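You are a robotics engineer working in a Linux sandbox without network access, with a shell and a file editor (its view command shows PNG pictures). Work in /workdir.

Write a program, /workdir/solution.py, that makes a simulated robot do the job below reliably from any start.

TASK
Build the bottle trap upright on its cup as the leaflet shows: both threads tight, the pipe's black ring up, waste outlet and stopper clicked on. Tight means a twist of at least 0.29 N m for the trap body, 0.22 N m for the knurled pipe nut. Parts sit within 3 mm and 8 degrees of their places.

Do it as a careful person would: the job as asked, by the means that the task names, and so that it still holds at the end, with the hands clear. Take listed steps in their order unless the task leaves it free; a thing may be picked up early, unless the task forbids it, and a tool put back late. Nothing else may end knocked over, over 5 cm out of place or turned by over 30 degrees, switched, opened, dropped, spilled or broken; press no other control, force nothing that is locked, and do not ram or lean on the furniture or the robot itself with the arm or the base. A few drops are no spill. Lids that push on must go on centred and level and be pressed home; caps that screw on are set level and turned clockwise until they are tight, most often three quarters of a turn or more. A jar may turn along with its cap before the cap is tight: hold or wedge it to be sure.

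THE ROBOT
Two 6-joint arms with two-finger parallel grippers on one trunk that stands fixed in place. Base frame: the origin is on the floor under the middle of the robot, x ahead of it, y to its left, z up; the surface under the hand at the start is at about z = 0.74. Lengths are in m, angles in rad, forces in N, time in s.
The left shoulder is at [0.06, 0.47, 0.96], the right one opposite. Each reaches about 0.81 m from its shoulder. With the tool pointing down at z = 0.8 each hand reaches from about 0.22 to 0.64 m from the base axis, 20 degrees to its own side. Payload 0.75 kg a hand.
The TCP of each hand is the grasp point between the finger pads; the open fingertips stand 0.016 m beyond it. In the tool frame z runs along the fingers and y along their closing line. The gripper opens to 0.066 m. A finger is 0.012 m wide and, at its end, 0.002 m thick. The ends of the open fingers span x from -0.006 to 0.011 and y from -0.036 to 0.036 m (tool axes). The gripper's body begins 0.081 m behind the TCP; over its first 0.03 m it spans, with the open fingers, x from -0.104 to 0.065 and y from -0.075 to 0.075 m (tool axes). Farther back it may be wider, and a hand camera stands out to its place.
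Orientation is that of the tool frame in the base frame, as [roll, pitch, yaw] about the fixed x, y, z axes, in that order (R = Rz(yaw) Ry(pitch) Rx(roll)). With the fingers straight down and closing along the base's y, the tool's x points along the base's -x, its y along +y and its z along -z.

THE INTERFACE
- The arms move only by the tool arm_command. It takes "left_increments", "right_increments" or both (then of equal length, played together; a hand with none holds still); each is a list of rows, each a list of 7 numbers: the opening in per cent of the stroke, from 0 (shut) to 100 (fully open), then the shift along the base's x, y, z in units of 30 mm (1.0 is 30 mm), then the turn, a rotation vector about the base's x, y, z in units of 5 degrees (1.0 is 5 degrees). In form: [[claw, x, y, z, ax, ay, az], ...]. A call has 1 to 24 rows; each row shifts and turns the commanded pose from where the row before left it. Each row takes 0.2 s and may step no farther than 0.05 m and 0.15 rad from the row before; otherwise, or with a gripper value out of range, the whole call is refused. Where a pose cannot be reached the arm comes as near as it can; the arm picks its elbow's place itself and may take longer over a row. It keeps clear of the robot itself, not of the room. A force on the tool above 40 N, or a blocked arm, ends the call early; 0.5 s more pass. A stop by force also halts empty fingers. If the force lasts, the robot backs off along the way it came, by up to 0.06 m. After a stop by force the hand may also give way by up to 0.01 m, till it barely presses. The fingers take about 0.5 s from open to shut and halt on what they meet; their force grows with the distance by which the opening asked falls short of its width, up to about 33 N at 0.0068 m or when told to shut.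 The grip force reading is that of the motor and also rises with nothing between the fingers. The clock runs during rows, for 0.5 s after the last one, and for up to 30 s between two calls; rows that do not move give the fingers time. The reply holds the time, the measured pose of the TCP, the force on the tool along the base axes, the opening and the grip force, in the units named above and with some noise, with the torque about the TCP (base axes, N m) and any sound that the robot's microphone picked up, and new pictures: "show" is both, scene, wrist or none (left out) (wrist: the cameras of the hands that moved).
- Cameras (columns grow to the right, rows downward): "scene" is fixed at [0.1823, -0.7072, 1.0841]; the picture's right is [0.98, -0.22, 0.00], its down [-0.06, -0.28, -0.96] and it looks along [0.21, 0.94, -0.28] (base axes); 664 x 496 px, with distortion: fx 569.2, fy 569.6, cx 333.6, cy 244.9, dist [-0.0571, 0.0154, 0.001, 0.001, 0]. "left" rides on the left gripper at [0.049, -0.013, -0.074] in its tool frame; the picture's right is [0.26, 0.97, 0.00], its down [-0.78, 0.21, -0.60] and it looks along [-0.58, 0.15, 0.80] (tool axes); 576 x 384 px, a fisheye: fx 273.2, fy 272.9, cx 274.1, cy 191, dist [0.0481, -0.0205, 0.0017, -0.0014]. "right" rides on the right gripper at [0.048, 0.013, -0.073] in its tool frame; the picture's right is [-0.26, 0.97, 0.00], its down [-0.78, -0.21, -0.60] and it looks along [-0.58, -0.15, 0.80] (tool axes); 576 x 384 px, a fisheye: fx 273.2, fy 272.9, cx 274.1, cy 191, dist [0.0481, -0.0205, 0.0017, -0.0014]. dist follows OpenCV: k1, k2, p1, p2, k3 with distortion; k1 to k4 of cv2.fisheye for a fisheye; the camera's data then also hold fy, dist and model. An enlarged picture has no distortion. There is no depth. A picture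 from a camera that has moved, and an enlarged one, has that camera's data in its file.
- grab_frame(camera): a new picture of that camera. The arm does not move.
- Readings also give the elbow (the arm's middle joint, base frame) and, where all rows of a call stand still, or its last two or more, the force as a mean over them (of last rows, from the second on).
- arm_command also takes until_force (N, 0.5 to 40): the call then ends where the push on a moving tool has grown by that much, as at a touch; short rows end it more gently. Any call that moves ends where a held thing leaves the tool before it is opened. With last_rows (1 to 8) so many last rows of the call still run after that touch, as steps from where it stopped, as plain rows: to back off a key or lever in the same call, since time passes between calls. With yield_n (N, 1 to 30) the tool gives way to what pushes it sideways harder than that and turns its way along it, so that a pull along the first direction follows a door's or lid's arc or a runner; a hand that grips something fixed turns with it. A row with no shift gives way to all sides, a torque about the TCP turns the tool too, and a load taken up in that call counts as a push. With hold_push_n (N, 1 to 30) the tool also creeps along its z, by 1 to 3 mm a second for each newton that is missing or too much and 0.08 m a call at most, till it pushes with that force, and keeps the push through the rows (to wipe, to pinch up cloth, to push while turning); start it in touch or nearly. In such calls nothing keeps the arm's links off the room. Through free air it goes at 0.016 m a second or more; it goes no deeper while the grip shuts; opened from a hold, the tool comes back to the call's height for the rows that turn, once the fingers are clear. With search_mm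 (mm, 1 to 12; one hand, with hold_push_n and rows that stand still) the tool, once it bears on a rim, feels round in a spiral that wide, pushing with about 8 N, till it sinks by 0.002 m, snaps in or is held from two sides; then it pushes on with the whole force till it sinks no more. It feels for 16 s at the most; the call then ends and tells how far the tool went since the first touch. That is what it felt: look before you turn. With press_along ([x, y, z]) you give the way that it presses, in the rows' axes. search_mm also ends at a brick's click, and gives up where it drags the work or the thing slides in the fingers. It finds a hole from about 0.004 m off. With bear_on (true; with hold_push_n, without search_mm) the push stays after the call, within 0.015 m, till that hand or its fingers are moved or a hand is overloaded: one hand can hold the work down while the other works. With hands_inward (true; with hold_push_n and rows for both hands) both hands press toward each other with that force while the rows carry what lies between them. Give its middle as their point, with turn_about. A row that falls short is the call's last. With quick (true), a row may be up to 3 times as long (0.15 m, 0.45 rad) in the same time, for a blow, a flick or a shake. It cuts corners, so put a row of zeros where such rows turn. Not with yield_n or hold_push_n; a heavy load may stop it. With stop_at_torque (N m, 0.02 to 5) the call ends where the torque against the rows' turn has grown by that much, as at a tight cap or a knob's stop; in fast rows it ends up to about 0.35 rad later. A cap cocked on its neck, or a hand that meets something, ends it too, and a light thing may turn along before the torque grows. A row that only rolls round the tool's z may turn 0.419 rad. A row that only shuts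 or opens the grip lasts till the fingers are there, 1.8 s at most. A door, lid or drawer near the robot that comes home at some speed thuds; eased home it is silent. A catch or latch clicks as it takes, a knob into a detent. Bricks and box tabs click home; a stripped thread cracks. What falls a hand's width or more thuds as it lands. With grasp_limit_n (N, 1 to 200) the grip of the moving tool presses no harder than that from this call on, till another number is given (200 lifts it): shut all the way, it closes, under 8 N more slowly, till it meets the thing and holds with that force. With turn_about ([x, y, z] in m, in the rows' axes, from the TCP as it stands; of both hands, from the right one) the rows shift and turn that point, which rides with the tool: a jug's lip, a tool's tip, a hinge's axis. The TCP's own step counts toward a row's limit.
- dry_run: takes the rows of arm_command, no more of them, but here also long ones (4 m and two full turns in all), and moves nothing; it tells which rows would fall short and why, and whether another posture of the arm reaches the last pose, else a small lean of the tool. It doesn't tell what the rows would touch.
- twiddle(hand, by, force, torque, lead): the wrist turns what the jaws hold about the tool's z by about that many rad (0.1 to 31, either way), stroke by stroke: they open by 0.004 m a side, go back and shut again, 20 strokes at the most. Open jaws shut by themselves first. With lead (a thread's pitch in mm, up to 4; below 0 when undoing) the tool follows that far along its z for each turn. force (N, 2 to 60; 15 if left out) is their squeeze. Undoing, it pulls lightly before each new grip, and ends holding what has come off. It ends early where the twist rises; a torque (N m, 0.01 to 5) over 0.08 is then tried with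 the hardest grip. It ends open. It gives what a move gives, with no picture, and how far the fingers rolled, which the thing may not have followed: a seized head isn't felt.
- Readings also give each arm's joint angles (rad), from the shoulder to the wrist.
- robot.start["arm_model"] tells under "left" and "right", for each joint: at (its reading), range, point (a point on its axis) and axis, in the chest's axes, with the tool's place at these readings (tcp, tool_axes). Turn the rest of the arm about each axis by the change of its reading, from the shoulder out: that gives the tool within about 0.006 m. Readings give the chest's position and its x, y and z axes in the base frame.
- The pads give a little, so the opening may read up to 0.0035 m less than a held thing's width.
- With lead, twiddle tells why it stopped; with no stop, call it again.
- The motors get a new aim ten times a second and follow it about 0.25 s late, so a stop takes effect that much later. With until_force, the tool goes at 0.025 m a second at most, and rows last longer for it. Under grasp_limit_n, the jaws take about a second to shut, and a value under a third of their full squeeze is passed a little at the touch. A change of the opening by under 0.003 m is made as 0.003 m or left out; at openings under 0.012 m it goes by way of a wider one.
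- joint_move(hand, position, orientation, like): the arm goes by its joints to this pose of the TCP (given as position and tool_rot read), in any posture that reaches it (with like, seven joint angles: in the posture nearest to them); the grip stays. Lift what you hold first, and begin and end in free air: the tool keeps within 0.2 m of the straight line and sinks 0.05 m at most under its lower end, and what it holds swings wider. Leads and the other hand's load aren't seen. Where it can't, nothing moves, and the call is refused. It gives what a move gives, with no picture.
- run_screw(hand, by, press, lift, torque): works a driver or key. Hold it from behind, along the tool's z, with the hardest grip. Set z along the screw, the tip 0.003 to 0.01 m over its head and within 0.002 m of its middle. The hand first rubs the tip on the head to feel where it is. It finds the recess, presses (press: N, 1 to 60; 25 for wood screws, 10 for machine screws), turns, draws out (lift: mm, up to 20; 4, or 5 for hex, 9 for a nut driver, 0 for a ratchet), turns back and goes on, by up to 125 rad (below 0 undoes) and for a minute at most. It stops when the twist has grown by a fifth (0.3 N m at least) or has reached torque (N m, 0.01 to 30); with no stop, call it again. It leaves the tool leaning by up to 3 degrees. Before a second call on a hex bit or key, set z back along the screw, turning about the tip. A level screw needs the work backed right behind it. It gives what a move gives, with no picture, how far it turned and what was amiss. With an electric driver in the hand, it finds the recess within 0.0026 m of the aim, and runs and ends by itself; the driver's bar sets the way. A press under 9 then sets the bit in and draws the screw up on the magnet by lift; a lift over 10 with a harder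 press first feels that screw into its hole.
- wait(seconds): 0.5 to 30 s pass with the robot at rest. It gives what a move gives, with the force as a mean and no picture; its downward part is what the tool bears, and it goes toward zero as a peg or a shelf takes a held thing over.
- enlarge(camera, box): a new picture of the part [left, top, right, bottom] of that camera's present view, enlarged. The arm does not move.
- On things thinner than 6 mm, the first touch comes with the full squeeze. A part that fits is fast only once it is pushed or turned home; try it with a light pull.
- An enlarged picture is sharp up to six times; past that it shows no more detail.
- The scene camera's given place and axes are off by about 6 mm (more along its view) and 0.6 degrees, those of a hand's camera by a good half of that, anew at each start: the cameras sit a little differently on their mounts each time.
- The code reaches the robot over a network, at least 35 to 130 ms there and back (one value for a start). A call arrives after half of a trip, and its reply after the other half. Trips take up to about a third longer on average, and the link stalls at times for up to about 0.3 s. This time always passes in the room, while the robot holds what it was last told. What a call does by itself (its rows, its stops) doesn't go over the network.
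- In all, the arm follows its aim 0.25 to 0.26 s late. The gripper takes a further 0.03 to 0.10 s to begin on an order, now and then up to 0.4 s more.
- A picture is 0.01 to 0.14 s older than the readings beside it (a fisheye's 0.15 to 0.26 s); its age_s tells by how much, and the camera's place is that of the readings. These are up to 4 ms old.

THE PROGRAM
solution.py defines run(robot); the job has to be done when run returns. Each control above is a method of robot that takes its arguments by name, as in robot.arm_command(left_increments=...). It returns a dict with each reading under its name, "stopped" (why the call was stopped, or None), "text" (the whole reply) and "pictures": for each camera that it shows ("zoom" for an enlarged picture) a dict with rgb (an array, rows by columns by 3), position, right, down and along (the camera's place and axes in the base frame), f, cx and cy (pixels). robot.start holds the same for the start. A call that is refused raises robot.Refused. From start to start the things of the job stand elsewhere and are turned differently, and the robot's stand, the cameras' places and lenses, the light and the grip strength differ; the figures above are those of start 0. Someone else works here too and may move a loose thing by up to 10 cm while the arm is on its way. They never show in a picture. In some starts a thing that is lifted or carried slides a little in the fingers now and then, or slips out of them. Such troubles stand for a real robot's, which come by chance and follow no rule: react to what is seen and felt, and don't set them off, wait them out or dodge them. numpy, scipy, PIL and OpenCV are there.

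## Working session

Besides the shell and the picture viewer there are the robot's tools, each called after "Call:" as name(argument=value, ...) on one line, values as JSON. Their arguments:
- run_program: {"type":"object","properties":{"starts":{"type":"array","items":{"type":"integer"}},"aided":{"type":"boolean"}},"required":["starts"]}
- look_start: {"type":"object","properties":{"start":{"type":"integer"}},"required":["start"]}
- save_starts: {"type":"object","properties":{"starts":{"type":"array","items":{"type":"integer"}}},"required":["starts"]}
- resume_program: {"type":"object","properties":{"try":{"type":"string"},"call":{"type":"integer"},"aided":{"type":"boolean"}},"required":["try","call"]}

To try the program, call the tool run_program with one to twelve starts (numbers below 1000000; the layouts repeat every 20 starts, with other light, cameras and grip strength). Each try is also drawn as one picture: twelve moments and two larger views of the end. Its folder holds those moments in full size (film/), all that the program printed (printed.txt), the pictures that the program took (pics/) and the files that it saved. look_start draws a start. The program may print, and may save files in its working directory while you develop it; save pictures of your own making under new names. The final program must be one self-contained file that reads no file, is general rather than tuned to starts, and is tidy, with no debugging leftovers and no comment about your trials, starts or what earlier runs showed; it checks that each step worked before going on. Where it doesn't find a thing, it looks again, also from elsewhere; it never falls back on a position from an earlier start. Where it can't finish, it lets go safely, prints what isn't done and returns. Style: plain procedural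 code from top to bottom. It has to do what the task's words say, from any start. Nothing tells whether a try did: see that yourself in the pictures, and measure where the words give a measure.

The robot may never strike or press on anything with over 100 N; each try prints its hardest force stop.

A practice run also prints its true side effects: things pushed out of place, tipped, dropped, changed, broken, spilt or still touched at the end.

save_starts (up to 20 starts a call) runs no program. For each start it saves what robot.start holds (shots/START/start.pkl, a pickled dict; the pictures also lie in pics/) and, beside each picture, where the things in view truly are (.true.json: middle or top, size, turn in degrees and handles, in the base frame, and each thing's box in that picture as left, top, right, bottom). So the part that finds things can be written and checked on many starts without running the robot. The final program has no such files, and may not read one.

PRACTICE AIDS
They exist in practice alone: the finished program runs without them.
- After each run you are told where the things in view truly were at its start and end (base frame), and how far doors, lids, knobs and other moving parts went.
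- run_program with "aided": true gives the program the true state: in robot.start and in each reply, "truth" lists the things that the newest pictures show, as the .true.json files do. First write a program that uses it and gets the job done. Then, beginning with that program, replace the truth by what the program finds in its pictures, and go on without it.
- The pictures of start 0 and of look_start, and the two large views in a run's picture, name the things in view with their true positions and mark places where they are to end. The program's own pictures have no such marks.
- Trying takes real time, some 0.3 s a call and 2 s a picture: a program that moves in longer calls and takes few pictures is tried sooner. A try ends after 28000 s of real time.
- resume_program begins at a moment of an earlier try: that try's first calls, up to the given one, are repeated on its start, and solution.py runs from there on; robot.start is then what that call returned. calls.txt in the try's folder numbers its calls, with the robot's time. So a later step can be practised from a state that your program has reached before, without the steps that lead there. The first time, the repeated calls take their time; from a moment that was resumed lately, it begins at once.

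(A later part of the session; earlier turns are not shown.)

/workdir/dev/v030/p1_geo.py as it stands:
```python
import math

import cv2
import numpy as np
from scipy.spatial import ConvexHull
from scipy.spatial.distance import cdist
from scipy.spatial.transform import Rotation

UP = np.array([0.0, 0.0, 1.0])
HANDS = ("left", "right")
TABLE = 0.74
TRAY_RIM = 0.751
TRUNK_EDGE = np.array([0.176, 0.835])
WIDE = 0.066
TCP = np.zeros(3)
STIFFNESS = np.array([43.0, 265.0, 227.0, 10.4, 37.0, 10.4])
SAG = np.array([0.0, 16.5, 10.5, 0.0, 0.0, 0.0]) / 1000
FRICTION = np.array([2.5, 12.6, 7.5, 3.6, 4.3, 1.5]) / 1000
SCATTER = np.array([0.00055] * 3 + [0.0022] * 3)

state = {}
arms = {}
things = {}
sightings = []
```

```bash
cd /workdir; cat dev/p1_geo.py dev/p2_shapes.py dev/p3_vis.py
```

```text
import math
from collections import Counter

import cv2
import numpy as np
from scipy.spatial import ConvexHull
from scipy.spatial.distance import cdist
from scipy.spatial.transform import Rotation

UP = np.array([0.0, 0.0, 1.0])
HANDS = ("left", "right")
TABLE = 0.74
TRAY_FLOOR = 0.745
TRAY_RIM = 0.751
TRUNK_EDGE = np.array([0.176, 0.835])
WIDE = 0.066
TCP = np.zeros(3)
STIFFNESS = np.array([43.0, 265.0, 227.0, 10.4, 37.0, 10.4])
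SAG = np.array([0.0, 16.5, 10.5, 0.0, 0.0, 0.0]) / 1000
FRICTION = np.array([2.5, 12.6, 7.5, 3.6, 4.3, 1.5]) / 1000
SCATTER = np.array([0.00055] * 3 + [0.0022] * 3)

state = {}
arms = {}
things = {}
sightings = []
attempts = Counter()

# Half cross-sections of the parts as (radius, height, marks) in mm. R marks a rim that shows as an edge,
# S a face that gives a silhouette.
SECTIONS = {
    "cup": [(0, 0, ""), (25.3, 0, ""), (26, 0.8, "RS"), (26, 41.2, ""), (26.9, 41.2, "RS"), (26.9, 44.5, "R"), (22.5, 44.5, "RS"), (22.5, 58.9, "R"), (21.5, 60, "R"), (19.4, 60, "R"), (19.4, 40.9, "R"), (21.9, 40.9, ""), (21.9, 4.9, "R"), (0, 4.9, "")],
    "seal": [(23.7, 0, "R"), (26.5, 0, ""), (27.1, 0.4, "RS"), (27.1, 4.8, "R"), (26.6, 5.1, ""), (23.7, 5.1, "R")],
    "washer": [(17.2, 0, "R"), (19.6, 0, ""), (20.1, 0.3, "RS"), (20.1, 5.6, "R"), (19.5, 6.1, ""), (17.2, 6.1, "R")],
    "body": [(23.5, 0, ""), (26.8, 0, ""), (27.3, 0.4, "RS"), (27.3, 16.3, "R"), (25.5, 16.3, "S"), (25.5, 60.2, "R"), (23, 62.8, ""), (20.4, 62.8, "RS"), (20.4, 75.3, "R"), (19.6, 76.2, "R"), (17.7, 76.2, "R"), (17.7, 61.8, "R"), (21, 61.8, ""), (21, 17, ""), (23.5, 17, "")],
    "spout": [(13.3, 20, ""), (17.1, 20, "S"), (16.9, 56, "R"), (13.3, 56, "R")],
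    "pipe": [(12.8, 0, ""), (14.8, 0, ""), (16, 0.9, "RS"), (16, 89.2, "RS"), (16, 94.8, "RS"), (16, 98.8, "R"), (14.8, 100, "R"), (12.8, 100, "R")],
    "nut": [(21.6, 0, "R"), (25, 0, "RS"), (25, 18.6, "R"), (23.6, 20.1, "R"), (16.6, 20.1, "R"), (16.6, 16.7, "R"), (21.6, 16.7, "")],
    "outlet": [(16.5, 0, ""), (20.2, 0, ""), (20.5, 0.2, "RS"), (20.5, 37.3, ""), (29, 37.3, "RS"), (29, 38.7, "R"), (27.8, 40, "R"), (18.4, 40, "R"), (17.1, 36.9, "R"), (17.1, 17.1, ""), (11.8, 17.1, "R"), (11.8, 14.2, "R"), (16.5, 14.2, "")],
    "sieve": [(0, 0, ""), (15.3, 0, ""), (16.2, 1.2, "RS"), (16.2, 10.8, "R"), (12.3, 10.8, "R"), (12.3, 2, ""), (4.5, 2, "S"), (4.5, 32.8, "R"), (3.5, 33.9, "R"), (0, 33.9, "")],
    "stopper": [(0, 8, ""), (5, 8, ""), (5, 0, ""), (11.4, 0, ""), (11.9, 1.1, "RS"), (11.9, 8, ""), (26.7, 8, ""), (26.9, 8.7, "RS"), (26.9, 14.8, "RS"), (22.4, 16.6, "S"), (16.1, 17.8, "S"), (9, 18.7, "S"), (0, 19, "")],
}
PROFILES = {name: np.array([corner[:2] for corner in section]) / 1000 for name, section in SECTIONS.items()}
EXTENTS = {name: profile.max(0) for name, profile in PROFILES.items()}
SPOUT_HEIGHT = 0.04
TRAY_HALF = np.array([0.14, 0.095])

# The colour of a part on circles of its skin, given as (radius, height) in mm.
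COLOURS = {
    "seal": ("black", [(27.1, 2.5), (25.3, 5.1)]),
    "washer": ("blue", [(20.1, 3), (18.4, 6.1)]),
    "pipe": ("black", [(16.1, 92)]),
    "sieve": ("green", [(4.6, 30), (14.3, 11)]),
}

# Boxes that make up a hand behind its fingers, as ranges of x, y and z in tool axes: the two cameras, the rail and the wrist.
HAND_BOXES = (((49, 68), (-25, 25), (-90, -68)), ((-104, -25), (-25, 25), (-140, -100)), ((-18, 30), (-77, 77), (-103, -81)), ((-25, 25), (-25, 25), (-230, -130)))
HAND_BODY = np.vstack([np.stack(np.meshgrid(*(np.linspace(low, high, (high - low) // 26 + 2) for low, high in box)), -1).reshape(-1, 3) for box in HAND_BOXES]) / 1000

# How each part is held: by which hand, the point of the tool that goes to the part's axis, its height on the part,
# the opening round the part before and after, and the opening read in the grip. Rings are taken by their wall.
GRIPS = {
    "cup": {"hand": "left", "point": (0.0034, 0, 0.016), "height": 0.049, "open": WIDE, "gap": 0.044},
    "body": {"hand": "left", "point": (0, 0, 0.016), "height": 0.0655, "open": WIDE, "gap": 0.039},
    "washer": {"hand": "left", "point": (0.0034, -0.01855, 0.016), "height": 0.0025, "open": 0.016, "gap": 0.003},
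    "seal": {"hand": "left", "point": (0.0034, -0.0252, 0.016), "height": 0.002, "open": 0.016, "gap": 0.0036},
    "sieve": {"hand": "right", "point": (0.0034, 0, 0.011), "height": 0.029, "open": 0.02, "gap": 0.008},
    "nut": {"hand": "right", "point": (0.0034, 0, 0.010), "height": 0.012, "open": WIDE, "gap": 0.0486},
    "outlet": {"hand": "right", "point": (0.0034, 0, 0.008), "height": 0.038, "open": WIDE, "gap": 0.056},
    "pipe": {"hand": "right", "point": (0.0034, 0, 0.010), "height": 0.045, "open": WIDE, "gap": 0.030},
    "stopper": {"hand": "right", "point": (0.0034, 0, 0.010), "height": 0.011, "open": WIDE, "gap": 0.0525},
}
FLOORS = {**dict.fromkeys(GRIPS, TRAY_FLOOR), "cup": TABLE, "seal": TABLE + 0.013, "washer": TABLE + 0.013}
SURVEY = {
    "left": ((0.32, 0.36), (0.30, 0.18), (0.45, 0.42), (0.45, 0.12), (0.42, 0.28)),
    "right": ((0.31, -0.1), (0.31, 0.06), (0.45, -0.05), (0.30, -0.22), (0.45, -0.2)),
}
PARKING = {"left": np.array([0.3, 0.3, 1.02]), "right": np.array([0.3, -0.24, 1.02])}

# The right hand holds the cup against the twist from the side, low and tilted.
HOLD_POINT = np.array([0.0034, 0, 0.013])
HOLD_TILT = math.radians(61)
HOLD_HEIGHT = 0.036

# Heights of each part's foot above the table: where it must be centred to go on, where it is let go, where it comes
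# to rest and how much higher it may stay, and where it ends once it is screwed or clicked home. The rings are let go
# with the fingertips just over the mouth.
FITS_AT = {
    "seal": {"mouth": 0.060, "release": None, "rest": 0.0446, "slack": 0.008, "home": 0.0446},
    "body": {"mouth": 0.060, "release": 0.0555, "rest": 0.0555, "slack": 0.0025, "home": 0.050},
    "pipe": {"mouth": 0.126, "release": 0.090, "rest": 0.069, "slack": 0.003, "home": 0.069},
    "washer": {"mouth": 0.169, "release": None, "rest": 0.126, "slack": 0.02, "home": 0.126},
    "nut": {"mouth": 0.152, "release": 0.124, "rest": 0.122, "slack": 0.004, "home": 0.1159},
    "outlet": {"mouth": 0.169, "release": 0.158, "rest": 0.156, "slack": 0.003, "home": 0.155},
    "sieve": {"mouth": 0.195, "release": 0.176, "rest": 0.1722, "slack": 0.003, "home": 0.1722},
    "stopper": {"mouth": 0.206, "release": 0.2005, "rest": 0.199, "slack": 0.003, "home": 0.198},
}
# For the threads: the twist they need, and the fingertips' height on the part that is turned and the opening there.
THREADS = {"body": {"twist": 0.29, "height": 0.0655, "gap": 0.039}, "nut": {"twist": 0.22, "height": 0.007, "gap": 0.0484}}
PITCH = 0.002
STROKE = 5.8
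TIPS = np.array([0.0, 0.0, 0.016])
# The opening with which the fingertips press on the parts that click.
CLICKS = {"outlet": 0.045, "stopper": 0.012}

# Corners of a finger in tool axes, y counted from its side of the gap.
FINGER = np.array([[x, y, z] for z, xs, ys in ((16, (-1.5, 8.3), (0, 1.9)), (-14, (-12, 14.4), (2.9, 15)), (-45, (-23, 28), (5.9, 29)), (-85, (-25, 25), (9, 30))) for x in xs for y in ys]) / 1000
FINGER_FACES = np.unique(ConvexHull(FINGER).equations.round(6), axis=0)
FINGER_EDGES = ((3, 7), (2, 0), (0, 4))


def unit(vector):
    return np.asarray(vector, float) / np.linalg.norm(vector)


def heading(angle):
    return np.array([math.cos(angle), math.sin(angle), 0.0])


def turn(vector):
    return Rotation.from_rotvec(vector).as_matrix()


def turn_between(a, b):
    return Rotation.from_matrix(b @ a.T).as_rotvec()


def nearest_rotation(matrix):
    u, _, vt = np.linalg.svd(matrix)
    return u @ vt


def across(axis, hint):
    first = hint - axis * (hint @ axis)
    first = unit(first if np.linalg.norm(first) > 1e-9 else np.cross(axis, [0.6, 0.8, 0.0]))
    return first, np.cross(axis, first)


def project(view, points):
    local = (np.asarray(points) - view["at"]) @ view["axes"]
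    x, y, z = local[..., 0], local[..., 1], local[..., 2]
    if view.get("model") == "fisheye":
        radius = np.hypot(x, y) + 1e-12
        angle = np.arctan2(radius, z)
        k, a2 = view["dist"], angle * angle
        scale = angle * (1 + a2 * (k[0] + a2 * (k[1] + a2 * (k[2] + a2 * k[3])))) / radius
    else:
        scale = 1 / np.maximum(z, 1e-4)
    return np.stack([view["cx"] + view["f"] * scale * x, view["cy"] + view.get("fy", view["f"]) * scale * y], -1)


def make_view(picture, at, axes, fingers=()):
    smooth = cv2.GaussianBlur(np.sqrt(picture["rgb"].astype(np.float32) + 8) * 16, (0, 0), 0.9)
    return {**picture, "at": at, "axes": axes, "fingers": fingers, "smooth": smooth}


def inside(view, pixels, margin=4):
    height, width = view["rgb"].shape[:2]
    return (pixels[..., 0] > margin) & (pixels[..., 0] < width - margin) & (pixels[..., 1] > margin) & (pixels[..., 1] < height - margin)


def behind_fingers(view, points):
    hit = np.zeros(len(points), bool)
    for origin, axes in view["fingers"]:
        normals = FINGER_FACES[:, :3] @ axes.T
        start = normals @ (view["at"] - origin) + FINGER_FACES[:, 3] - 0.0007
        rate = (points - view["at"]) @ normals.T
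        crossing = -start / np.where(np.abs(rate) < 1e-12, 1e-12, rate)
        enter, leave = np.where(rate < 0, crossing, 0).max(1), np.where(rate >= 0, crossing, 1).min(1)
        hit |= enter < np.minimum(leave, 1)
    return hit


def behind_part(name, base, axis, eye, points):
    """Which points a turned part hides from the eye."""
    profile = PROFILES[name]
    start, ray = points - base, eye - points
    z0, dz = start @ axis, ray @ axis
    a = (ray * ray).sum(1) - dz * dz
    b = (start * ray).sum(1) - z0 * dz
    c = (start * start).sum(1) - z0 * z0
    r1, z1 = profile[:, :1], profile[:, 1:]
    r2, z2 = np.roll(r1, -1, 0), np.roll(z1, -1, 0)
    rise = np.where(np.abs(z2 - z1) < 2e-6, 2e-6, z2 - z1)
    slope = (r2 - r1) / rise
    r0, dr = r1 + slope * (z0 - z1), slope * dz
    qa, qb, qc = a - dr * dr, b - r0 * dr, c - r0 * r0
    disc = qb * qb - qa * qc
    root = np.sqrt(np.maximum(disc, 0))
    hit = np.zeros(len(points), bool)
    for sign in (-1, 1):
        t = (-qb + sign * root) / np.where(np.abs(qa) < 1e-14, 1e-14, qa)
        share = (z0 + t * dz - z1) / rise
        hit |= ((disc > 0) & (t > 0) & (t < 1) & (share >= 0) & (share <= 1)).any(0)
    return hit


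def part_edges(name, base, axis, eye, spacing):
    """Points and tangents on the rims and the silhouette of a turned part."""
    profile = PROFILES[name]
    e1, e2 = across(axis, eye - base)
    far, high = (eye - base) @ e1, (eye - base) @ axis
    step = np.roll(profile, -1, 0) - profile
    normal = np.stack([step[:, 1], -step[:, 0]], 1) / np.linalg.norm(step, axis=1)[:, None]
    rows = [np.zeros((0, 10))]
    for i, (_, _, marks) in enumerate(SECTIONS[name]):
        (r, z), (nr, nz) = profile[i], normal[i]
        if "R" in marks:
            count = max(16, int(2 * math.pi * r / spacing))
            phi = (np.arange(count) + 0.5) * 2 * math.pi / count
            rows.append(np.stack(np.broadcast_arrays(phi, r, z, *unit(normal[i] + normal[i - 1]), 1.0, 0.0, 0.0, i, 0.0), 1))
        if "S" in marks and abs(cosine := (r - nz * (high - z) / nr) / max(far, 1e-6)) < 0.97:
            length = np.linalg.norm(step[i])
            count = max(1, int(length / spacing))
            share = np.tile((np.arange(count) + 0.5) / count, 2)
            phi = np.repeat([1, -1], count) * math.acos(cosine)
            rows.append(np.stack(np.broadcast_arrays(phi, r + share * step[i, 0], z + share * step[i, 1], nr, nz, 0.0, *step[i] / length, i, share), 1))
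    phi, r, z, nr, nz, tphi, tr, tz, corner, share = np.vstack(rows).T[:, :, None]
    radial = np.cos(phi) * e1 + np.sin(phi) * e2
    return base + r * radial + z * axis, tphi * np.cross(axis, radial) + tr * radial + tz * axis, nr * radial + nz * axis, np.hstack([corner, share, radial])


def solids(thing):
    """The turned solids of a thing: name, foot and axis of each."""
    found = [(name, thing["base"] + height * thing["axis"], thing["axis"]) for name, height in thing["parts"].items()]
    if "body" in thing["parts"] and thing.get("spout") is not None:
        found.append(("spout", thing["base"] + (thing["parts"]["body"] + SPOUT_HEIGHT) * thing["axis"], across(thing["axis"], thing["spout"])[0]))
    return found


def in_sight(view, points, things):
    seen = inside(view, project(view, points)) & ~behind_fingers(view, points)
    for thing in things:
        for solid in solids(thing):
            seen[seen] = ~behind_part(*solid, view["at"], points[seen])
    return seen


def outline(view, thing, spacing, others=()):
    """The edge points of a thing that the camera sees, with their tangents."""
    points, tangents, outward, _ = map(np.vstack, zip(*(part_edges(*solid, view["at"], spacing) for solid in solids(thing))))
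    seen = in_sight(view, points + 1e-4 * outward, [thing, *others])
    return points[seen], tangents[seen]


def edge_normals(view, points, tangents):
    pixels = project(view, points)
    along = project(view, points + 1e-4 * tangents) - pixels
    along /= np.linalg.norm(along, axis=-1)[..., None] + 1e-12
    return pixels, np.stack([-along[..., 1], along[..., 0]], -1)


def find_edges(view, pixels, normals, reach):
    """Offsets and strengths of the strongest edges on the normal through each pixel."""
    offsets = np.arange(-reach - 2, reach + 3, dtype=float)
    line = 0
    for side in (-2, 0, 2):
        at = (pixels + side * normals[:, ::-1] * [1, -1])[:, None] + offsets[:, None] * normals[:, None]
        line = line + cv2.remap(view["smooth"], at.astype(np.float32), None, cv2.INTER_LINEAR, borderMode=cv2.BORDER_REPLICATE) / 3
    slope = np.linalg.norm(line[:, 2:] - line[:, :-2], axis=2) / 2
    before, here, after = slope[:, :-2], slope[:, 1:-1], slope[:, 2:]
    peak = np.where((here > before) & (here >= after), here, 0)
    shift = offsets[2:-2] + np.clip(0.5 * (before - after) / np.minimum(before - 2 * here + after, -1e-9), -0.5, 0.5)
    best = np.argsort(-peak, 1)[:, :5]
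    peak = np.take_along_axis(peak, best, 1)
    return np.take_along_axis(shift, best, 1), peak ** 2 / (peak ** 2 + 1.5 ** 2)


def edge_field(view, blur):
    """Smoothed edge direction of each pixel as a double-angle vector."""
    gx = cv2.Sobel(view["smooth"], cv2.CV_32F, 1, 0) / 8
    gy = cv2.Sobel(view["smooth"], cv2.CV_32F, 0, 1) / 8
    xx, yy, xy = (gx * gx).sum(2), (gy * gy).sum(2), (gx * gy).sum(2)
    return cv2.GaussianBlur(np.dstack([xx - yy, 2 * xy]) / (xx + yy + 14)[..., None], (0, 0), blur)


def edge_score(field, pixels, normals):
    value = cv2.remap(field, pixels.astype(np.float32), None, cv2.INTER_LINEAR)
    nx, ny = normals[..., 0], normals[..., 1]
    return (value[..., 0] * (nx * nx - ny * ny) + value[..., 1] * 2 * nx * ny).mean(-1)


def snap(view, points, tangents, centre, blur, stiffness, pull):
    """The shift and turn about centre that lay model edges on the picture's edges, and the share that match."""
    pixels, normals = edge_normals(view, points, tangents)
    offsets, strengths = find_edges(view, pixels, normals, int(3 * blur + 2))
    slope = np.stack([((project(view, points + 1e-5 * e) - pixels) * normals).sum(1) / 1e-5 for e in np.eye(3)], 1)
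    jacobian = np.hstack([slope, np.cross(points - centre, slope)])
    move = np.zeros(6)
    for _ in range(6):
        belief = strengths * np.exp(-0.5 * ((offsets - (jacobian @ move)[:, None]) / blur) ** 2)
        belief /= (belief.sum(1)[:, None] + 0.15) * blur ** 2
        move = np.linalg.solve(jacobian.T @ (belief.sum(1)[:, None] * jacobian) + np.diag(stiffness), jacobian.T @ (belief * offsets).sum(1) + stiffness * pull)
    return move, (strengths * np.exp(-0.5 * ((offsets - (jacobian @ move)[:, None]) / 1.2) ** 2)).max(1).mean()


def height_of(thing):
    return max(height + EXTENTS[name][1] for name, height in thing["parts"].items())


def refine(view, thing, others=(), blurs=(5, 3, 2, 1.3, 1, 1), lean=0.05, upright=None):
    thing, upright = {**thing, "match": 0.0}, thing["axis"] if upright is None else upright
    stiffness = np.array([1e4, 1e4, 1e4, *[10 / lean ** 2] * 3])
    for blur in blurs:
        points, tangents = outline(view, thing, 0.001, others)
        if len(points) < 30:
            return {**thing, "match": 0.0}
        centre = points.mean(0)
        move, thing["match"] = snap(view, points, tangents, centre, blur, stiffness, np.r_[0, 0, 0, np.cross(thing["axis"], upright)])
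        thing["base"], thing["axis"] = centre + move[:3] + turn(move[3:]) @ (thing["base"] - centre), turn(move[3:]) @ thing["axis"]
    return thing


def find_spout(view, thing, others=()):
    """The way in which the picture best shows the spout of a thing's body pointing."""
    field = edge_field(view, 0.0008 * view["f"] / np.linalg.norm(thing["base"] - view["at"]))
    e1, e2 = across(thing["axis"], view["at"] - thing["base"])

    def merit(way):
        trial = {**thing, "spout": way}
        points, tangents, outward, _ = part_edges(*solids(trial)[-1], view["at"], 0.002)
        seen = in_sight(view, points + 1e-4 * outward, [trial, *others])
        return (edge_score(field, *edge_normals(view, points[None, seen], tangents[seen]))[0] - 0.15) * seen.sum() if seen.any() else 0

    return max((math.cos(angle) * e1 + math.sin(angle) * e2 for angle in np.arange(0, 2 * math.pi, 0.04)), key=merit)


def fit(view, thing, others=(), span=0.012, depth=0.012, lean=0.05):
    """The place and axis near the given ones at which a thing best matches the picture."""
    thing = {**thing, "spout": None}
    points, tangents = outline(view, thing, 0.003, others)
    if len(points) < 10:
        return {**thing, "match": 0.0}
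    ray = points.mean(0) - view["at"]
    e1, e2 = across(unit(ray), view["axes"][:, 0])
    field = edge_field(view, max(1, 0.0006 * view["f"] / np.linalg.norm(ray)))
    grid = np.arange(-span, span + 1e-9, 0.001)
    plane = (grid[:, None, None] * e1 + grid[:, None] * e2).reshape(-1, 3)
    starts = []
    for deep in np.linspace(-depth, depth, 2 * math.ceil(depth / 0.004) + 1):
        shifts = plane + deep * unit(ray)
        scores = edge_score(field, *edge_normals(view, points + shifts[:, None], tangents))
        starts.append((scores.max(), shifts[scores.argmax()]))
    starts.sort(key=lambda start: -start[0])
    found = max((refine(view, {**thing, "base": thing["base"] + shift}, others, lean=lean) for _, shift in starts[:4]), key=lambda found: found["match"])
    if "body" in thing["parts"] and found["match"] > 0.3:
        spouted = refine(view, {**found, "spout": find_spout(view, found, others)}, others, (3, 2, 1.3, 1), lean, thing["axis"])
        return max(found, spouted, key=lambda found: found["match"])
    return found


def find_mount(picture, at, axes, gap):
    """Where a hand's camera sits in tool axes, from the edges of the fingers in its picture."""
    view = make_view(picture, at, axes)
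    share = np.linspace(0.08, 0.92, 16)[:, None]
    edges = [((FINGER[a] + [0, gap / 2, 0]) * [1, side, 1], (FINGER[b] - FINGER[a]) * [1, side, 1]) for side in (-1, 1) for a, b in FINGER_EDGES]
    points = np.vstack([start + share * way for start, way in edges])
    tangents = np.repeat([unit(way) for _, way in edges], len(share), 0)
    grid = np.arange(-0.0105, 0.011, 0.00075)
    shifts = np.stack(np.meshgrid(grid, grid, grid), -1).reshape(-1, 3)
    view["at"] = at - shifts[edge_score(edge_field(view, 2.0), *edge_normals(view, points + shifts[:, None], tangents)).argmax()]
    for blur in (3, 2, 1, 1):
        seen = inside(view, project(view, points))
        move, match = snap(view, points[seen], tangents[seen], view["at"], blur, np.array([1e4] * 3 + [1e9] * 3), np.zeros(6))
        view["at"] = view["at"] - move[:3]
    return view["at"], match


def candidates(view, thing, spot):
    """The places on a thing's floor, round a spot, where its outline matches the picture best."""
    field = edge_field(view, 1.0)
    fine, coarse = np.arange(-0.019, 0.02, 0.002), np.arange(-0.28, 0.29, 0.04)
    shifts = np.stack(np.meshgrid(fine, fine, [0.0]), -1).reshape(-1, 3)
    cells = np.stack(np.meshgrid(spot[0] + coarse, spot[1] + coarse, thing["base"][2]), -1).reshape(-1, 3)
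    cells = cells[(cells[:, 0] > 0.19) & (cells[:, 0] < 0.63)]
    scored = []
    for cell in cells[inside(view, project(view, cells + UP * height_of(thing) / 2))]:
        points, tangents = outline({**view, "fingers": ()}, {**thing, "base": cell}, 0.004)
        if len(points) >= 15:
            scores = edge_score(field, project(view, points + shifts[:, None]), edge_normals(view, points, tangents)[1])
            if in_sight(view, points + shifts[scores.argmax()], []).mean() > 0.75:
                scored.append((scores.max(), cell + shifts[scores.argmax()]))
    places = []
    for score, place in sorted(scored, key=lambda pair: -pair[0]):
        if score > 0.28 and all(np.linalg.norm(place - other) > 0.02 for other in places):
            places.append(place)
    return places


def colour_fits(view, thing, others=()):
    """Whether a part has its own colour where the picture shows it."""
    name = next(iter(thing["parts"]))
    if name not in COLOURS:
        return True
    colour, circles = COLOURS[name]
    e1, e2 = across(thing["axis"], view["at"] - thing["base"])
    points = np.array([thing["base"] + (r * (math.cos(angle) * e1 + math.sin(angle) * e2) + z * thing["axis"]) / 1000 for r, z in circles for angle in np.arange(0, 6.28, 0.1)])
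    points = points[in_sight(view, points, [thing, *others])]
    if len(points) < 5:
        return False
    columns, rows = project(view, points).round().astype(int).T
    red, green, blue = np.median(view["rgb"][rows, columns], 0)
    return {"black": green < 0.55 * np.percentile(view["rgb"][..., 1], 80), "blue": blue > 1.1 * red, "green": green > 1.08 * max(red, blue)}[colour]


def find_tray(views, near):
    """The middle and the two level axes of the tray whose rim matches these pictures best."""
    grid, share = np.arange(-0.05, 0.051, 0.004), np.linspace(-0.85, 0.85, 12)[:, None]
    middles = np.stack(np.meshgrid(near[0] + grid, near[1] + grid, TRAY_RIM), -1).reshape(-1, 3)
    fields, found = [edge_field(view, 2.0) for view in views], []
    for angle in np.arange(0, math.pi, 0.035):
        axes = np.array([heading(angle), heading(angle + math.pi / 2)])
        halves = axes * TRAY_HALF[:, None]
        points = np.vstack([side * halves[k] + share * halves[1 - k] for k in (0, 1) for side in (-1, 1)])
        tangents = np.repeat(axes[::-1], 2 * len(share), 0)
        scores = sum(edge_score(field, project(view, middles[:, None] + points), edge_normals(view, middles.mean(0) + points, tangents)[1]) for view, field in zip(views, fields))
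        found.append((scores.max(), middles[scores.argmax()], axes))
    return max(found, key=lambda tray: tray[0])[1:]
```

```bash
cd /workdir; cat dev/p4_mot.py dev/p5_see.py
```

```text
def call(name, **arguments):
    reply = getattr(state["robot"], name)(**arguments)
    if "left_position" in reply:
        state["reading"] = reply
    if "snap" in str(reply.get("heard")):
        state["snapped"] = True
    return reply


def reading(hand, name):
    return state["reading"][hand + "_" + name]


def set_up_arm(hand):
    start = state["robot"].start
    model, chest, picture = start["arm_model"][hand], np.array(start["chest position"]), start["pictures"][hand]
    axes = np.delete(model["axis"], 2, 0)
    tool = Rotation.from_euler("xyz", start[hand + "_tool_rot"]).as_matrix()
    arms[hand] = {
        "home": np.delete(model["at"], 2), "range": np.delete(model["range"], 2, 0),
        "points": np.delete(model["point"], 2, 0) + chest, "axes": axes / np.linalg.norm(axes, axis=1)[:, None],
        "tcp": model["tcp"] + chest, "tool": nearest_rotation(np.transpose(model["tool_axes"])),
        "spin": np.sign(axes[5] @ model["tool_axes"][2]), "offset": np.zeros(6), "shift": np.zeros(3),
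        "lag": np.r_[SAG, FRICTION], "doubt": np.diag([3e-3] * 6 + [1e-3] * 6) ** 2, "opening": WIDE, "held": None, "rows": 0,
        "lens": {"size": picture["rgb"].shape[1::-1], **{key: picture[key] for key in ("model", "dist", "f", "fy", "cx", "cy")}},
        "eye": tool.T @ (np.array(picture["position"]) - start[hand + "_position"]),
        "eye_axes": nearest_rotation(tool.T @ np.transpose([picture["right"], picture["down"], picture["along"]])),
    }


def forward(hand, q):
    """Tool position, tool axes and Jacobian as the robot reckons them at these joint angles."""
    arm = arms[hand]
    rotation, shift, axes, points = np.eye(3), np.zeros(3), [], []
    for point, axis, step in zip(arm["points"], arm["axes"], turn(arm["axes"] * (q - arm["home"])[:, None])):
        axes.append(rotation @ axis)
        points.append(rotation @ point + shift)
        shift = shift + rotation @ (point - step @ point)
        rotation = rotation @ step
    tcp = rotation @ arm["tcp"] + shift
    return tcp, rotation @ arm["tool"], np.vstack([np.cross(axes, tcp - np.array(points)).T, np.transpose(axes)])


def joints(hand):
    """The joint readings, sharpened by the reading of the tool's pose."""
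    q = np.delete(reading(hand, "joint angles"), 2)
    tcp, tool, jacobian = forward(hand, q)
    error = np.r_[reading(hand, "position") - tcp, turn_between(tool, Rotation.from_euler("xyz", reading(hand, "tool_rot")).as_matrix())]
    weighted = jacobian.T * [16, 16, 16, 1, 1, 1]
    return q + np.linalg.solve(weighted @ jacobian + np.eye(6), weighted @ error)


def pose(hand, q=None, point=TCP):
    """Where a point of the tool truly is, the tool's true axes, and the Jacobian of that point."""
    tcp, tool, jacobian = forward(hand, (joints(hand) if q is None else q) + arms[hand]["offset"])
    jacobian[:3] += np.cross(jacobian[3:].T, tool @ point).T
    return tcp + arms[hand]["shift"] + tool @ point, tool, jacobian


def solve(hand, q, point, axis, goal, goal_axis=UP):
    """Joint angles that bring a point and an axis of the tool to their goals, the wrist's roll kept."""
    q = np.array(q, float)
    for _ in range(30):
        at, tool, jacobian = pose(hand, q, point)
        a = np.vstack([jacobian[:3, :5], 0.3 * np.cross(jacobian[3:, :5].T, tool @ axis).T])
        step = np.linalg.solve(a.T @ a + 1e-4 * np.eye(5), a.T @ np.r_[goal - at, 0.3 * (goal_axis - tool @ axis)])
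        q[:5] += step * min(1, 0.4 / (np.abs(step).max() + 1e-12))
        q[2] = max(q[2], 0.2)
        if np.abs(step).max() < 3e-5:
            break
    return q


def lag_terms(hand, q, way):
    lever = np.ones(6)
    lever[1] = -forward(hand, q)[2][2, 1] / 0.45
    return np.hstack([np.diag(lever), np.diag(-way * lever)])


def command_for(hand, q, way=np.zeros(6)):
    """The command under which the joints, moving this way, come to rest at q."""
    return q - lag_terms(hand, q, way) @ arms[hand]["lag"]


def anchor(hand):
    """Make the commanded pose known, which drifts over many rows, by a joint move to where the arm is."""
    q = command_for(hand, joints(hand))
    tcp, tool, _ = forward(hand, q)
    try:
        call("joint_move", hand=hand, position=tcp.tolist(), orientation=Rotation.from_matrix(tool).as_euler("xyz").tolist(), like=np.insert(q, 2, 0).tolist())
        arms[hand].update(command=q, rows=0)
    except state["robot"].Refused:
        arms[hand].setdefault("command", q)


def play(hand, commands):
    """Send commanded joint angles as rows of tool increments."""
    arm = arms[hand]
    claw = float(np.clip(arm["opening"] / WIDE * 100, 0, 100))
    rows, reached = [], []
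    last = arm["command"]
    before = forward(hand, last)
    for command in commands:
        goal = forward(hand, command)
        count = int(max(np.linalg.norm(goal[0] - before[0]) / 0.04, np.linalg.norm(turn_between(before[1], goal[1])) / 0.14)) + 1
        for k in range(1, count + 1):
            reached.append(last + (command - last) * k / count)
            after = forward(hand, reached[-1])
            rows.append([claw, *((after[0] - before[0]) / 0.03).tolist(), *(np.degrees(turn_between(before[1], after[1])) / 5).tolist()])
            before = after
        last = command
    arm["rows"] += len(rows)
    for first in range(0, len(rows), 24):
        reply = call("arm_command", **{hand + "_increments": rows[first:first + 24]}, show="none")
        arm["command"] = reached[min(first + 24, len(rows)) - 1]
        if reply["stopped"]:
            arm["command"] = joints(hand)
            raise RuntimeError(f"the {hand} arm was stopped: {reply['stopped']}")
        if "out of reach" in reply["text"]:
            anchor(hand)
            raise RuntimeError(f"the {hand} arm cannot reach its goal")


def follow(hand, path, learn=True):
    """Lead the joints along a path, commanding each ahead by its sag and friction, and learn these from where they land."""
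    arm, begin, commands = arms[hand], joints(hand), []
    mark, way = begin, np.zeros(6)
    for q, ahead in zip(path, path[1:] + path[-1:]):
        moving = np.abs(ahead - mark) > 0.001
        mark, way = np.where(moving, q, mark), np.where(moving, np.sign(ahead - mark), way)
        commands.append(command_for(hand, q, way))
    play(hand, commands + commands[-1:])
    now = joints(hand)
    moved = (way != 0) & (np.abs(now - begin) > 0.001)
    if learn and moved.any():
        jacobian = forward(hand, now)[2] / SCATTER[:, None]
        scatter = np.linalg.inv(jacobian.T @ jacobian + np.eye(6) / 0.03 ** 2)
        travel = np.abs(now - begin)[:5].max()
        arm["doubt"][:6, :6] += scatter * (0.05 + 4 * travel) + np.eye(6) * (0.006 * travel) ** 2
        arm["doubt"][6:, 6:] += np.eye(6) * (0.002 * travel) ** 2
        terms = lag_terms(hand, now, way)[moved]
        gain = arm["doubt"] @ terms.T @ np.linalg.inv(terms @ arm["doubt"] @ terms.T + scatter[moved][:, moved] + np.eye(moved.sum()) * 0.0007 ** 2)
        arm["lag"] += gain @ np.clip(now - path[-1], -0.02, 0.02)[moved]
        arm["doubt"] -= gain @ terms @ arm["doubt"]


def upright(tilt):
    """The vertical in tool axes when the fingers point outward by this angle."""
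    return np.array([-math.sin(tilt), 0, -math.cos(tilt)])


def plan(hand, q, point, axis, goal, roll=None, speed=0.03):
    """Joint angles along a straight way of a point of the tool, starting and ending gently."""
    at, tool, _ = pose(hand, q, point)
    swing = Rotation.align_vectors([UP], [tool @ axis])[0].as_rotvec()
    first_roll = q[5]
    spin = 0 if roll is None else roll * arms[hand]["spin"] - arms[hand]["offset"][5] - q[5]
    count = int(1.5 * max(np.linalg.norm(goal - at) / speed, np.linalg.norm(swing) / 0.1, abs(spin) / 0.13)) + 2
    path = []
    for share in np.arange(1, count + 1) / count:
        share = share * share * (3 - 2 * share)
        q = solve(hand, np.r_[q[:5], first_roll + share * spin], point, axis, at + share * (goal - at), turn(share * swing) @ tool @ axis)
        path.append(q)
    return path


def move(hand, point, axis, goal, roll=None, speed=0.03, learn=True):
    """Bring a point of the tool straight to its goal, with an axis of the tool upright."""
    follow(hand, plan(hand, joints(hand), point, axis, goal, roll, speed), learn)


def settle(hand, point, axis, goal, within=0.0012, within_height=0.0015, tries=3):
    """Correct the place of a point of the tool until it is near enough."""
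    misses = []
    while True:
        error = goal - pose(hand, None, point)[0]
        misses.append(np.linalg.norm(error))
        if len(misses) > 2 and min(misses[-2:]) > 0.004:
            raise RuntimeError(f"the {hand} hand is blocked")
        if (math.hypot(*error[:2]) < within and abs(error[2]) < within_height) or (len(misses) > tries and misses[-1] < 0.003) or len(misses) > tries + 2:
            return
        move(hand, point, axis, goal, speed=0.008)


def retreat(hand, distance):
    at, tool, _ = pose(hand)
    move(hand, TCP, tool.T @ UP, at - tool[:, 2] * distance, speed=0.02)


def set_grip(hand, opening):
    arms[hand]["opening"] = opening
    play(hand, [command_for(hand, joints(hand))] * 5)


def pushing(hand, q, force):
    """The command under which the tool, resting on something at q, presses straight down with this force."""
    at, tool, jacobian = pose(hand, q)
    down = solve(hand, q, TCP, tool.T @ UP, at - UP * 0.01) - q
    return command_for(hand, q, np.where(np.abs(down) > 0.003, np.sign(down), 0)) - force * jacobian[2] / STIFFNESS


def rolled(hand, command, angle):
    return command + np.r_[np.zeros(5), arms[hand]["spin"] * angle]


def other(hand):
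    return HANDS[1 - HANDS.index(hand)]


def reach(hand, at):
    return np.linalg.norm(at[..., :2] - arms[hand]["points"][0, :2], axis=-1)


def outward(hand, at):
    return unit(np.r_[(at - arms[hand]["points"][0])[:2], 0])


def leaning(hand, at, tilt):
    """The axes of a tool at this place whose fingers point down and, by this angle, away from the shoulder."""
    out = outward(hand, at)
    return np.transpose([-out * math.cos(tilt) - UP * math.sin(tilt), np.cross(UP, out), out * math.sin(tilt) - UP * math.cos(tilt)])


def hand_points(hand):
    """Points spread over a hand and what it holds, in tool axes."""
    fingers = np.vstack([FINGER, (FINGER[:-4] + FINGER[4:]) / 2]) + [0, reading(hand, "finger_gap") / 2, 0]
    points = [HAND_BODY, fingers, fingers * [1, -1, 1]]
    held = arms[hand]["held"]
    for name, base, axis in solids(held) if held else ():
        e1, e2 = across(axis, UP)
        radius, height = EXTENTS[name]
        points.append([base + z * axis + radius * (math.cos(angle) * e1 + math.sin(angle) * e2) for z in np.linspace(0, height, 4) for angle in np.arange(8) * math.pi / 4])
    return np.vstack(points)


def clearance(points, obstacles):
    """How far these points keep from the robot's trunk and from some things."""
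    gaps = [np.linalg.norm(np.maximum(points[:, ::2] - TRUNK_EDGE, 0), axis=1).min()]
    for name, base, axis in (solid for thing in obstacles for solid in solids(thing)):
        radius, height = EXTENTS[name]
        along = (points - base) @ axis
        sideways = np.linalg.norm(points - base - along[:, None] * axis, axis=1)
        gaps.append(np.hypot(np.maximum(sideways - radius, 0), np.maximum(np.abs(along - height / 2) - height / 2, 0)).min())
    return min(gaps)


def path_clearance(hand, path):
    """For each pose of a path, how far a hand keeps from the trunk and the things, and how far from the other hand."""
    at, tool, _ = pose(other(hand))
    theirs, own = at + hand_points(other(hand)) @ tool.T, hand_points(hand)
    gaps = []
    for q in path:
        at, tool, _ = pose(hand, q)
        points = at + own @ tool.T
        gaps.append((clearance(points, things.values()), cdist(points, theirs).min()))
    return np.array(gaps)


def travel(hand, point, axis, goal, roll=0.0):
    """Like move, but over whatever stands in the straight way; an idle hand that is in the way makes room."""
    if arms[hand]["rows"] > 80 and not arms[hand]["held"]:
        anchor(hand)
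    q = joints(hand)
    at, tool, _ = pose(hand, q, point)
    ways = []
    for rise in (None, 0.0, 0.015, 0.03, 0.06, 0.1, 0.15):
        path = [q]
        if rise is not None:
            top = max(at[2], goal[2]) + rise
            path += plan(hand, q, point, tool.T @ UP, np.r_[at[:2], top])
            path += plan(hand, path[-1], point, axis, np.r_[goal[:2], top], roll)
        path += plan(hand, path[-1], point, axis, goal, roll)
        gaps = path_clearance(hand, path).min(1)
        ways.append((gaps.min(), path[1:]))
        if gaps.min() > min(0.02, 0.8 * gaps[0], 0.8 * gaps[-1]):
            break
    path = max(ways, key=lambda way: way[0])[1]
    if path_clearance(hand, path)[:, 1].min() < 0.015 and reading(other(hand), "grasp_force") < 5 and not is_parked(other(hand)):
        retreat(other(hand), 0.08)
        follow(other(hand), plan(other(hand), joints(other(hand)), TCP, upright(0.2), PARKING[other(hand)], 0.0))
    follow(hand, path)


def is_parked(hand):
    return np.linalg.norm(pose(hand)[0] - PARKING[hand]) < 0.02


def park(hand):
    arms[hand]["opening"] = WIDE
    if not is_parked(hand):
        travel(hand, TCP, upright(0.2), PARKING[hand])


def placed(thing, origin, axes):
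    """A thing given in a frame, in the frame in which that one has this origin and these axes."""
    spout = thing.get("spout")
    return {**thing, "base": origin + axes @ thing["base"], "axis": axes @ thing["axis"], "spout": None if spout is None else axes @ spout}


def in_tool(hand, thing):
    at, tool, _ = pose(hand)
    return placed(thing, -tool.T @ at, tool.T)


def in_room(hand, thing):
    return placed(thing, *pose(hand)[:2])


def standing(name, base):
    return {"parts": {name: 0.0}, "base": base, "axis": UP}


def hand_view(hand, picture, q=None):
    """A hand's picture with the true place of its camera and of the fingers that may hide something in it."""
    fingers = []
    for owner in (other(hand), hand):
        at, tool, _ = pose(owner, q if owner == hand else None)
        fingers += [(at + side * tool[:, 1] * reading(owner, "finger_gap") / 2, tool * [1, side, 1]) for side in (-1, 1)]
    return make_view(picture, at + tool @ arms[hand]["eye"], tool @ arms[hand]["eye_axes"], fingers)


def look_at(hand, centre, radius):
    """An enlarged view of a ball in the room from a hand's camera."""
    at, tool, _ = pose(hand)
    lens = {**arms[hand]["lens"], "at": at + tool @ arms[hand]["eye"], "axes": tool @ arms[hand]["eye_axes"]}
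    half = int(np.clip(lens["f"] * math.atan(radius / np.linalg.norm(centre - lens["at"])), 40, 150))
    u, v = np.clip(project(lens, centre), half, np.array(lens["size"]) - half).astype(int).tolist()
    return hand_view(hand, call("enlarge", camera=hand, box=[u - half, v - half, u + half, v + half])["pictures"]["zoom"])


def look(hand, thing, margin):
    height = height_of(thing)
    return look_at(hand, thing["base"] + thing["axis"] * height / 2, math.hypot(height / 2, 0.028) + margin)


def calibrate_mount(hand):
    picture = call("enlarge", camera=hand, box=[140, 60, 420, 340])["pictures"]["zoom"]
    eye, match = find_mount(picture, arms[hand]["eye"], arms[hand]["eye_axes"], reading(hand, "finger_gap"))
    if match > 0.7:
        arms[hand]["eye"] = eye
    return match > 0.7


def calibrate_joints():
    """Fit the offsets of the joint readings so that all sightings of standing parts agree, upright and at their heights."""
    marks = sorted({sighting["mark"] for sighting in sightings})
    spread = np.array(([0.03, 0.015, 0.015, 0.05, 0.04, 0.05] + [0.004, 0.004, 0.002]) * 2)
    places = np.zeros((len(marks), 2))
    for round_ in range(4):
        rows = [np.eye(18, 18 + 2 * len(marks)) / spread[:, None]]
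        errors = [-np.concatenate([arms[hand][key] for hand in HANDS for key in ("offset", "shift")]) / spread]
        for sighting in sightings:
            at, tool, jacobian = pose(sighting["hand"], sighting["q"], sighting["point"])
            axis, first, mark = tool @ sighting["axis"], 9 * HANDS.index(sighting["hand"]), marks.index(sighting["mark"])
            row = np.zeros((5, 18 + 2 * len(marks)))
            row[:3, first:first + 9] = np.hstack([jacobian[:3], np.eye(3)])
            row[3:, first:first + 6] = np.cross(jacobian[3:].T, axis).T[:2]
            row[:2, 18 + 2 * mark:20 + 2 * mark] = -np.eye(2)
            error = (np.r_[places[mark], sighting["height"], 0, 0] - np.r_[at, axis[:2]]) / sighting["spread"]
            weight = 1 / np.sqrt(1 + (error / 2.5) ** 2) if round_ else np.ones(5)
            rows.append(row * (weight / sighting["spread"])[:, None])
            errors.append(error * weight)
        step = np.linalg.lstsq(np.vstack(rows), np.concatenate(errors), rcond=None)[0]
        places += step[18:].reshape(-1, 2)
        for hand, part in zip(HANDS, (step[:9], step[9:18])):
            arms[hand]["offset"] += part[:6]
            arms[hand]["shift"] += part[6:]


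def note(hand, name, found, same):
    """Keep the place of a standing thing, and learn the arms' offsets from it; same tells that it has not moved since it was last noted."""
    local, height = in_tool(hand, found), height_of(found)
    point = local["base"] + height * local["axis"]
    distance = np.linalg.norm(point - arms[hand]["eye"])
    mark = things[name]["seen"]["mark"] if same and "seen" in things[name] else len(sightings)
    sighting = {
        "hand": hand, "q": joints(hand), "local": local, "point": point, "axis": local["axis"], "mark": mark, "height": FLOORS[name] + height,
        "spread": np.array([0.0003 + 0.005 * distance] * 2 + [(0.0006 if name == "cup" else 0.0015) + 0.008 * distance] + [0.005 if height > 0.03 else 0.01] * 2),
    }
    things[name] = {"parts": found["parts"], "seen": sighting}
    if abs(found["base"][2] - FLOORS[name]) < 0.035:
        sightings.append(sighting)
        calibrate_joints()
    for thing in things.values():
        if "seen" in thing:
            now = placed(thing["seen"]["local"], *pose(thing["seen"]["hand"], thing["seen"]["q"])[:2])
            middle = height_of(thing) / 2
            thing.update(base=now["base"] + (now["axis"] - UP) * middle, axis=UP, spout=now["spout"])


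def recognise(hand, name, guess, span, depth):
    """A thing as a hand's camera sees it near a guessed place, or None if it is not there."""
    view = look(hand, guess, span)
    neighbours = [thing for key, thing in things.items() if key != name and np.linalg.norm(thing["base"] - guess["base"]) < 0.12]
    if len(guess["parts"]) > 1:
        found = fit(view, guess, neighbours, span, depth, 0.015)
        return found if found["match"] > 0.48 else None
    found = fit(view, guess, neighbours, span, depth)
    return found if found["match"] > (0.55 if name == "body" else 0.65) and colour_fits(view, found, neighbours) else None


def see(hand, name, span=0.012, still=0.01):
    """Look at a thing where it was last seen; gives how far off it is, or None if it is not there."""
    guess = things[name]
    found = recognise(hand, name, guess, span, min(span, 0.02))
    if found is None:
        return None
    off = np.linalg.norm(found["base"] - guess["base"])
    note(hand, name, found, off < still)
    return off


def overlook(hand, spot):
    """Take a hand to where its camera has a wide view round a spot on the table, and take a picture."""
    spot = np.r_[spot[:2], TABLE]
    back = np.clip(reach(hand, spot) - 0.25, -0.05, 0.17)
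    travel(hand, TCP, upright(math.atan((back + 0.065) / 0.34) - 0.27), spot - outward(hand, spot) * back + UP * 0.28)
    return call("grab_frame", camera=hand)["pictures"][hand]


def search(hand, picture, name, parts, spot):
    """Find a thing in a wide picture that a hand has just taken, and make sure of it by an enlarged one."""
    model = {"parts": parts, "base": UP * FLOORS[name], "axis": UP}
    taken = [thing["base"][:2] for key, thing in things.items() if key != name]
    free = [place for place in candidates(hand_view(hand, picture), model, spot) if all(np.linalg.norm(place[:2] - base) > 0.035 for base in taken)]
    for place in free[:3]:
        found = recognise(hand, name, {**model, "base": place}, 0.02, 0.024)
        if found is not None:
            note(hand, name, found, False)
            return True
    return False


def find_again(hand, name, parts, last):
    """Search for a thing that is not where it was, first round its last place."""
    things.pop(name, None)
    for spot in [last[:2] + step for step in ([0, 0], [-0.06, 0.08], [-0.06, -0.08], [0.08, 0])] + list(SURVEY[hand]):
        if reach(hand, np.array(spot)) < 0.76 and search(hand, overlook(hand, spot), name, parts, spot):
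            return
    raise LookupError(f"the {name} is not to be found")


def survey():
    """Find all parts and both trays, and tie the two arms together by the cup; each new attempt looks from other places."""
    things.clear()
    sightings.clear()
    aside, shots = 0.04 * min(attempts["survey"], 1) * heading(2.4 * attempts["survey"]), {}
    attempts["survey"] += 1
    for hand in HANDS:
        names, shots[hand] = [name for name in GRIPS if GRIPS[name]["hand"] == hand], []
        for count, spot in enumerate(SURVEY[hand] + aside[:2]):
            if count >= 2 and all(name in things for name in names):
                break
            picture = overlook(hand, spot)
            shots[hand].append((picture, joints(hand)))
            for name in names:
                if name not in things:
                    search(hand, picture, name, {name: 0.0}, spot)
                elif name != "cup" and count == 1 and in_sight(hand_view(hand, picture), things[name]["base"] + 0.03 * np.eye(3), []).all():
                    see(hand, name, 0.02, 0.03)
        missing = [name for name in names if name not in things]
        if missing:
            raise RuntimeError(f"the {missing[0]} is not to be found")
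    for hand in HANDS:
        overlook(hand, things["cup"]["base"])
    for hand in HANDS:
        if see(hand, "cup", 0.03, 0.05) is None:
            find_again(hand, "cup", {"cup": 0.0}, things["cup"]["base"])
    state["trays"] = [
        find_tray([hand_view(hand, *shot) for shot in shots[hand]], np.mean([things[name]["base"] for name in GRIPS if GRIPS[name]["hand"] == hand and name != "cup"], 0))
        for hand in HANDS
    ]
    return True
```

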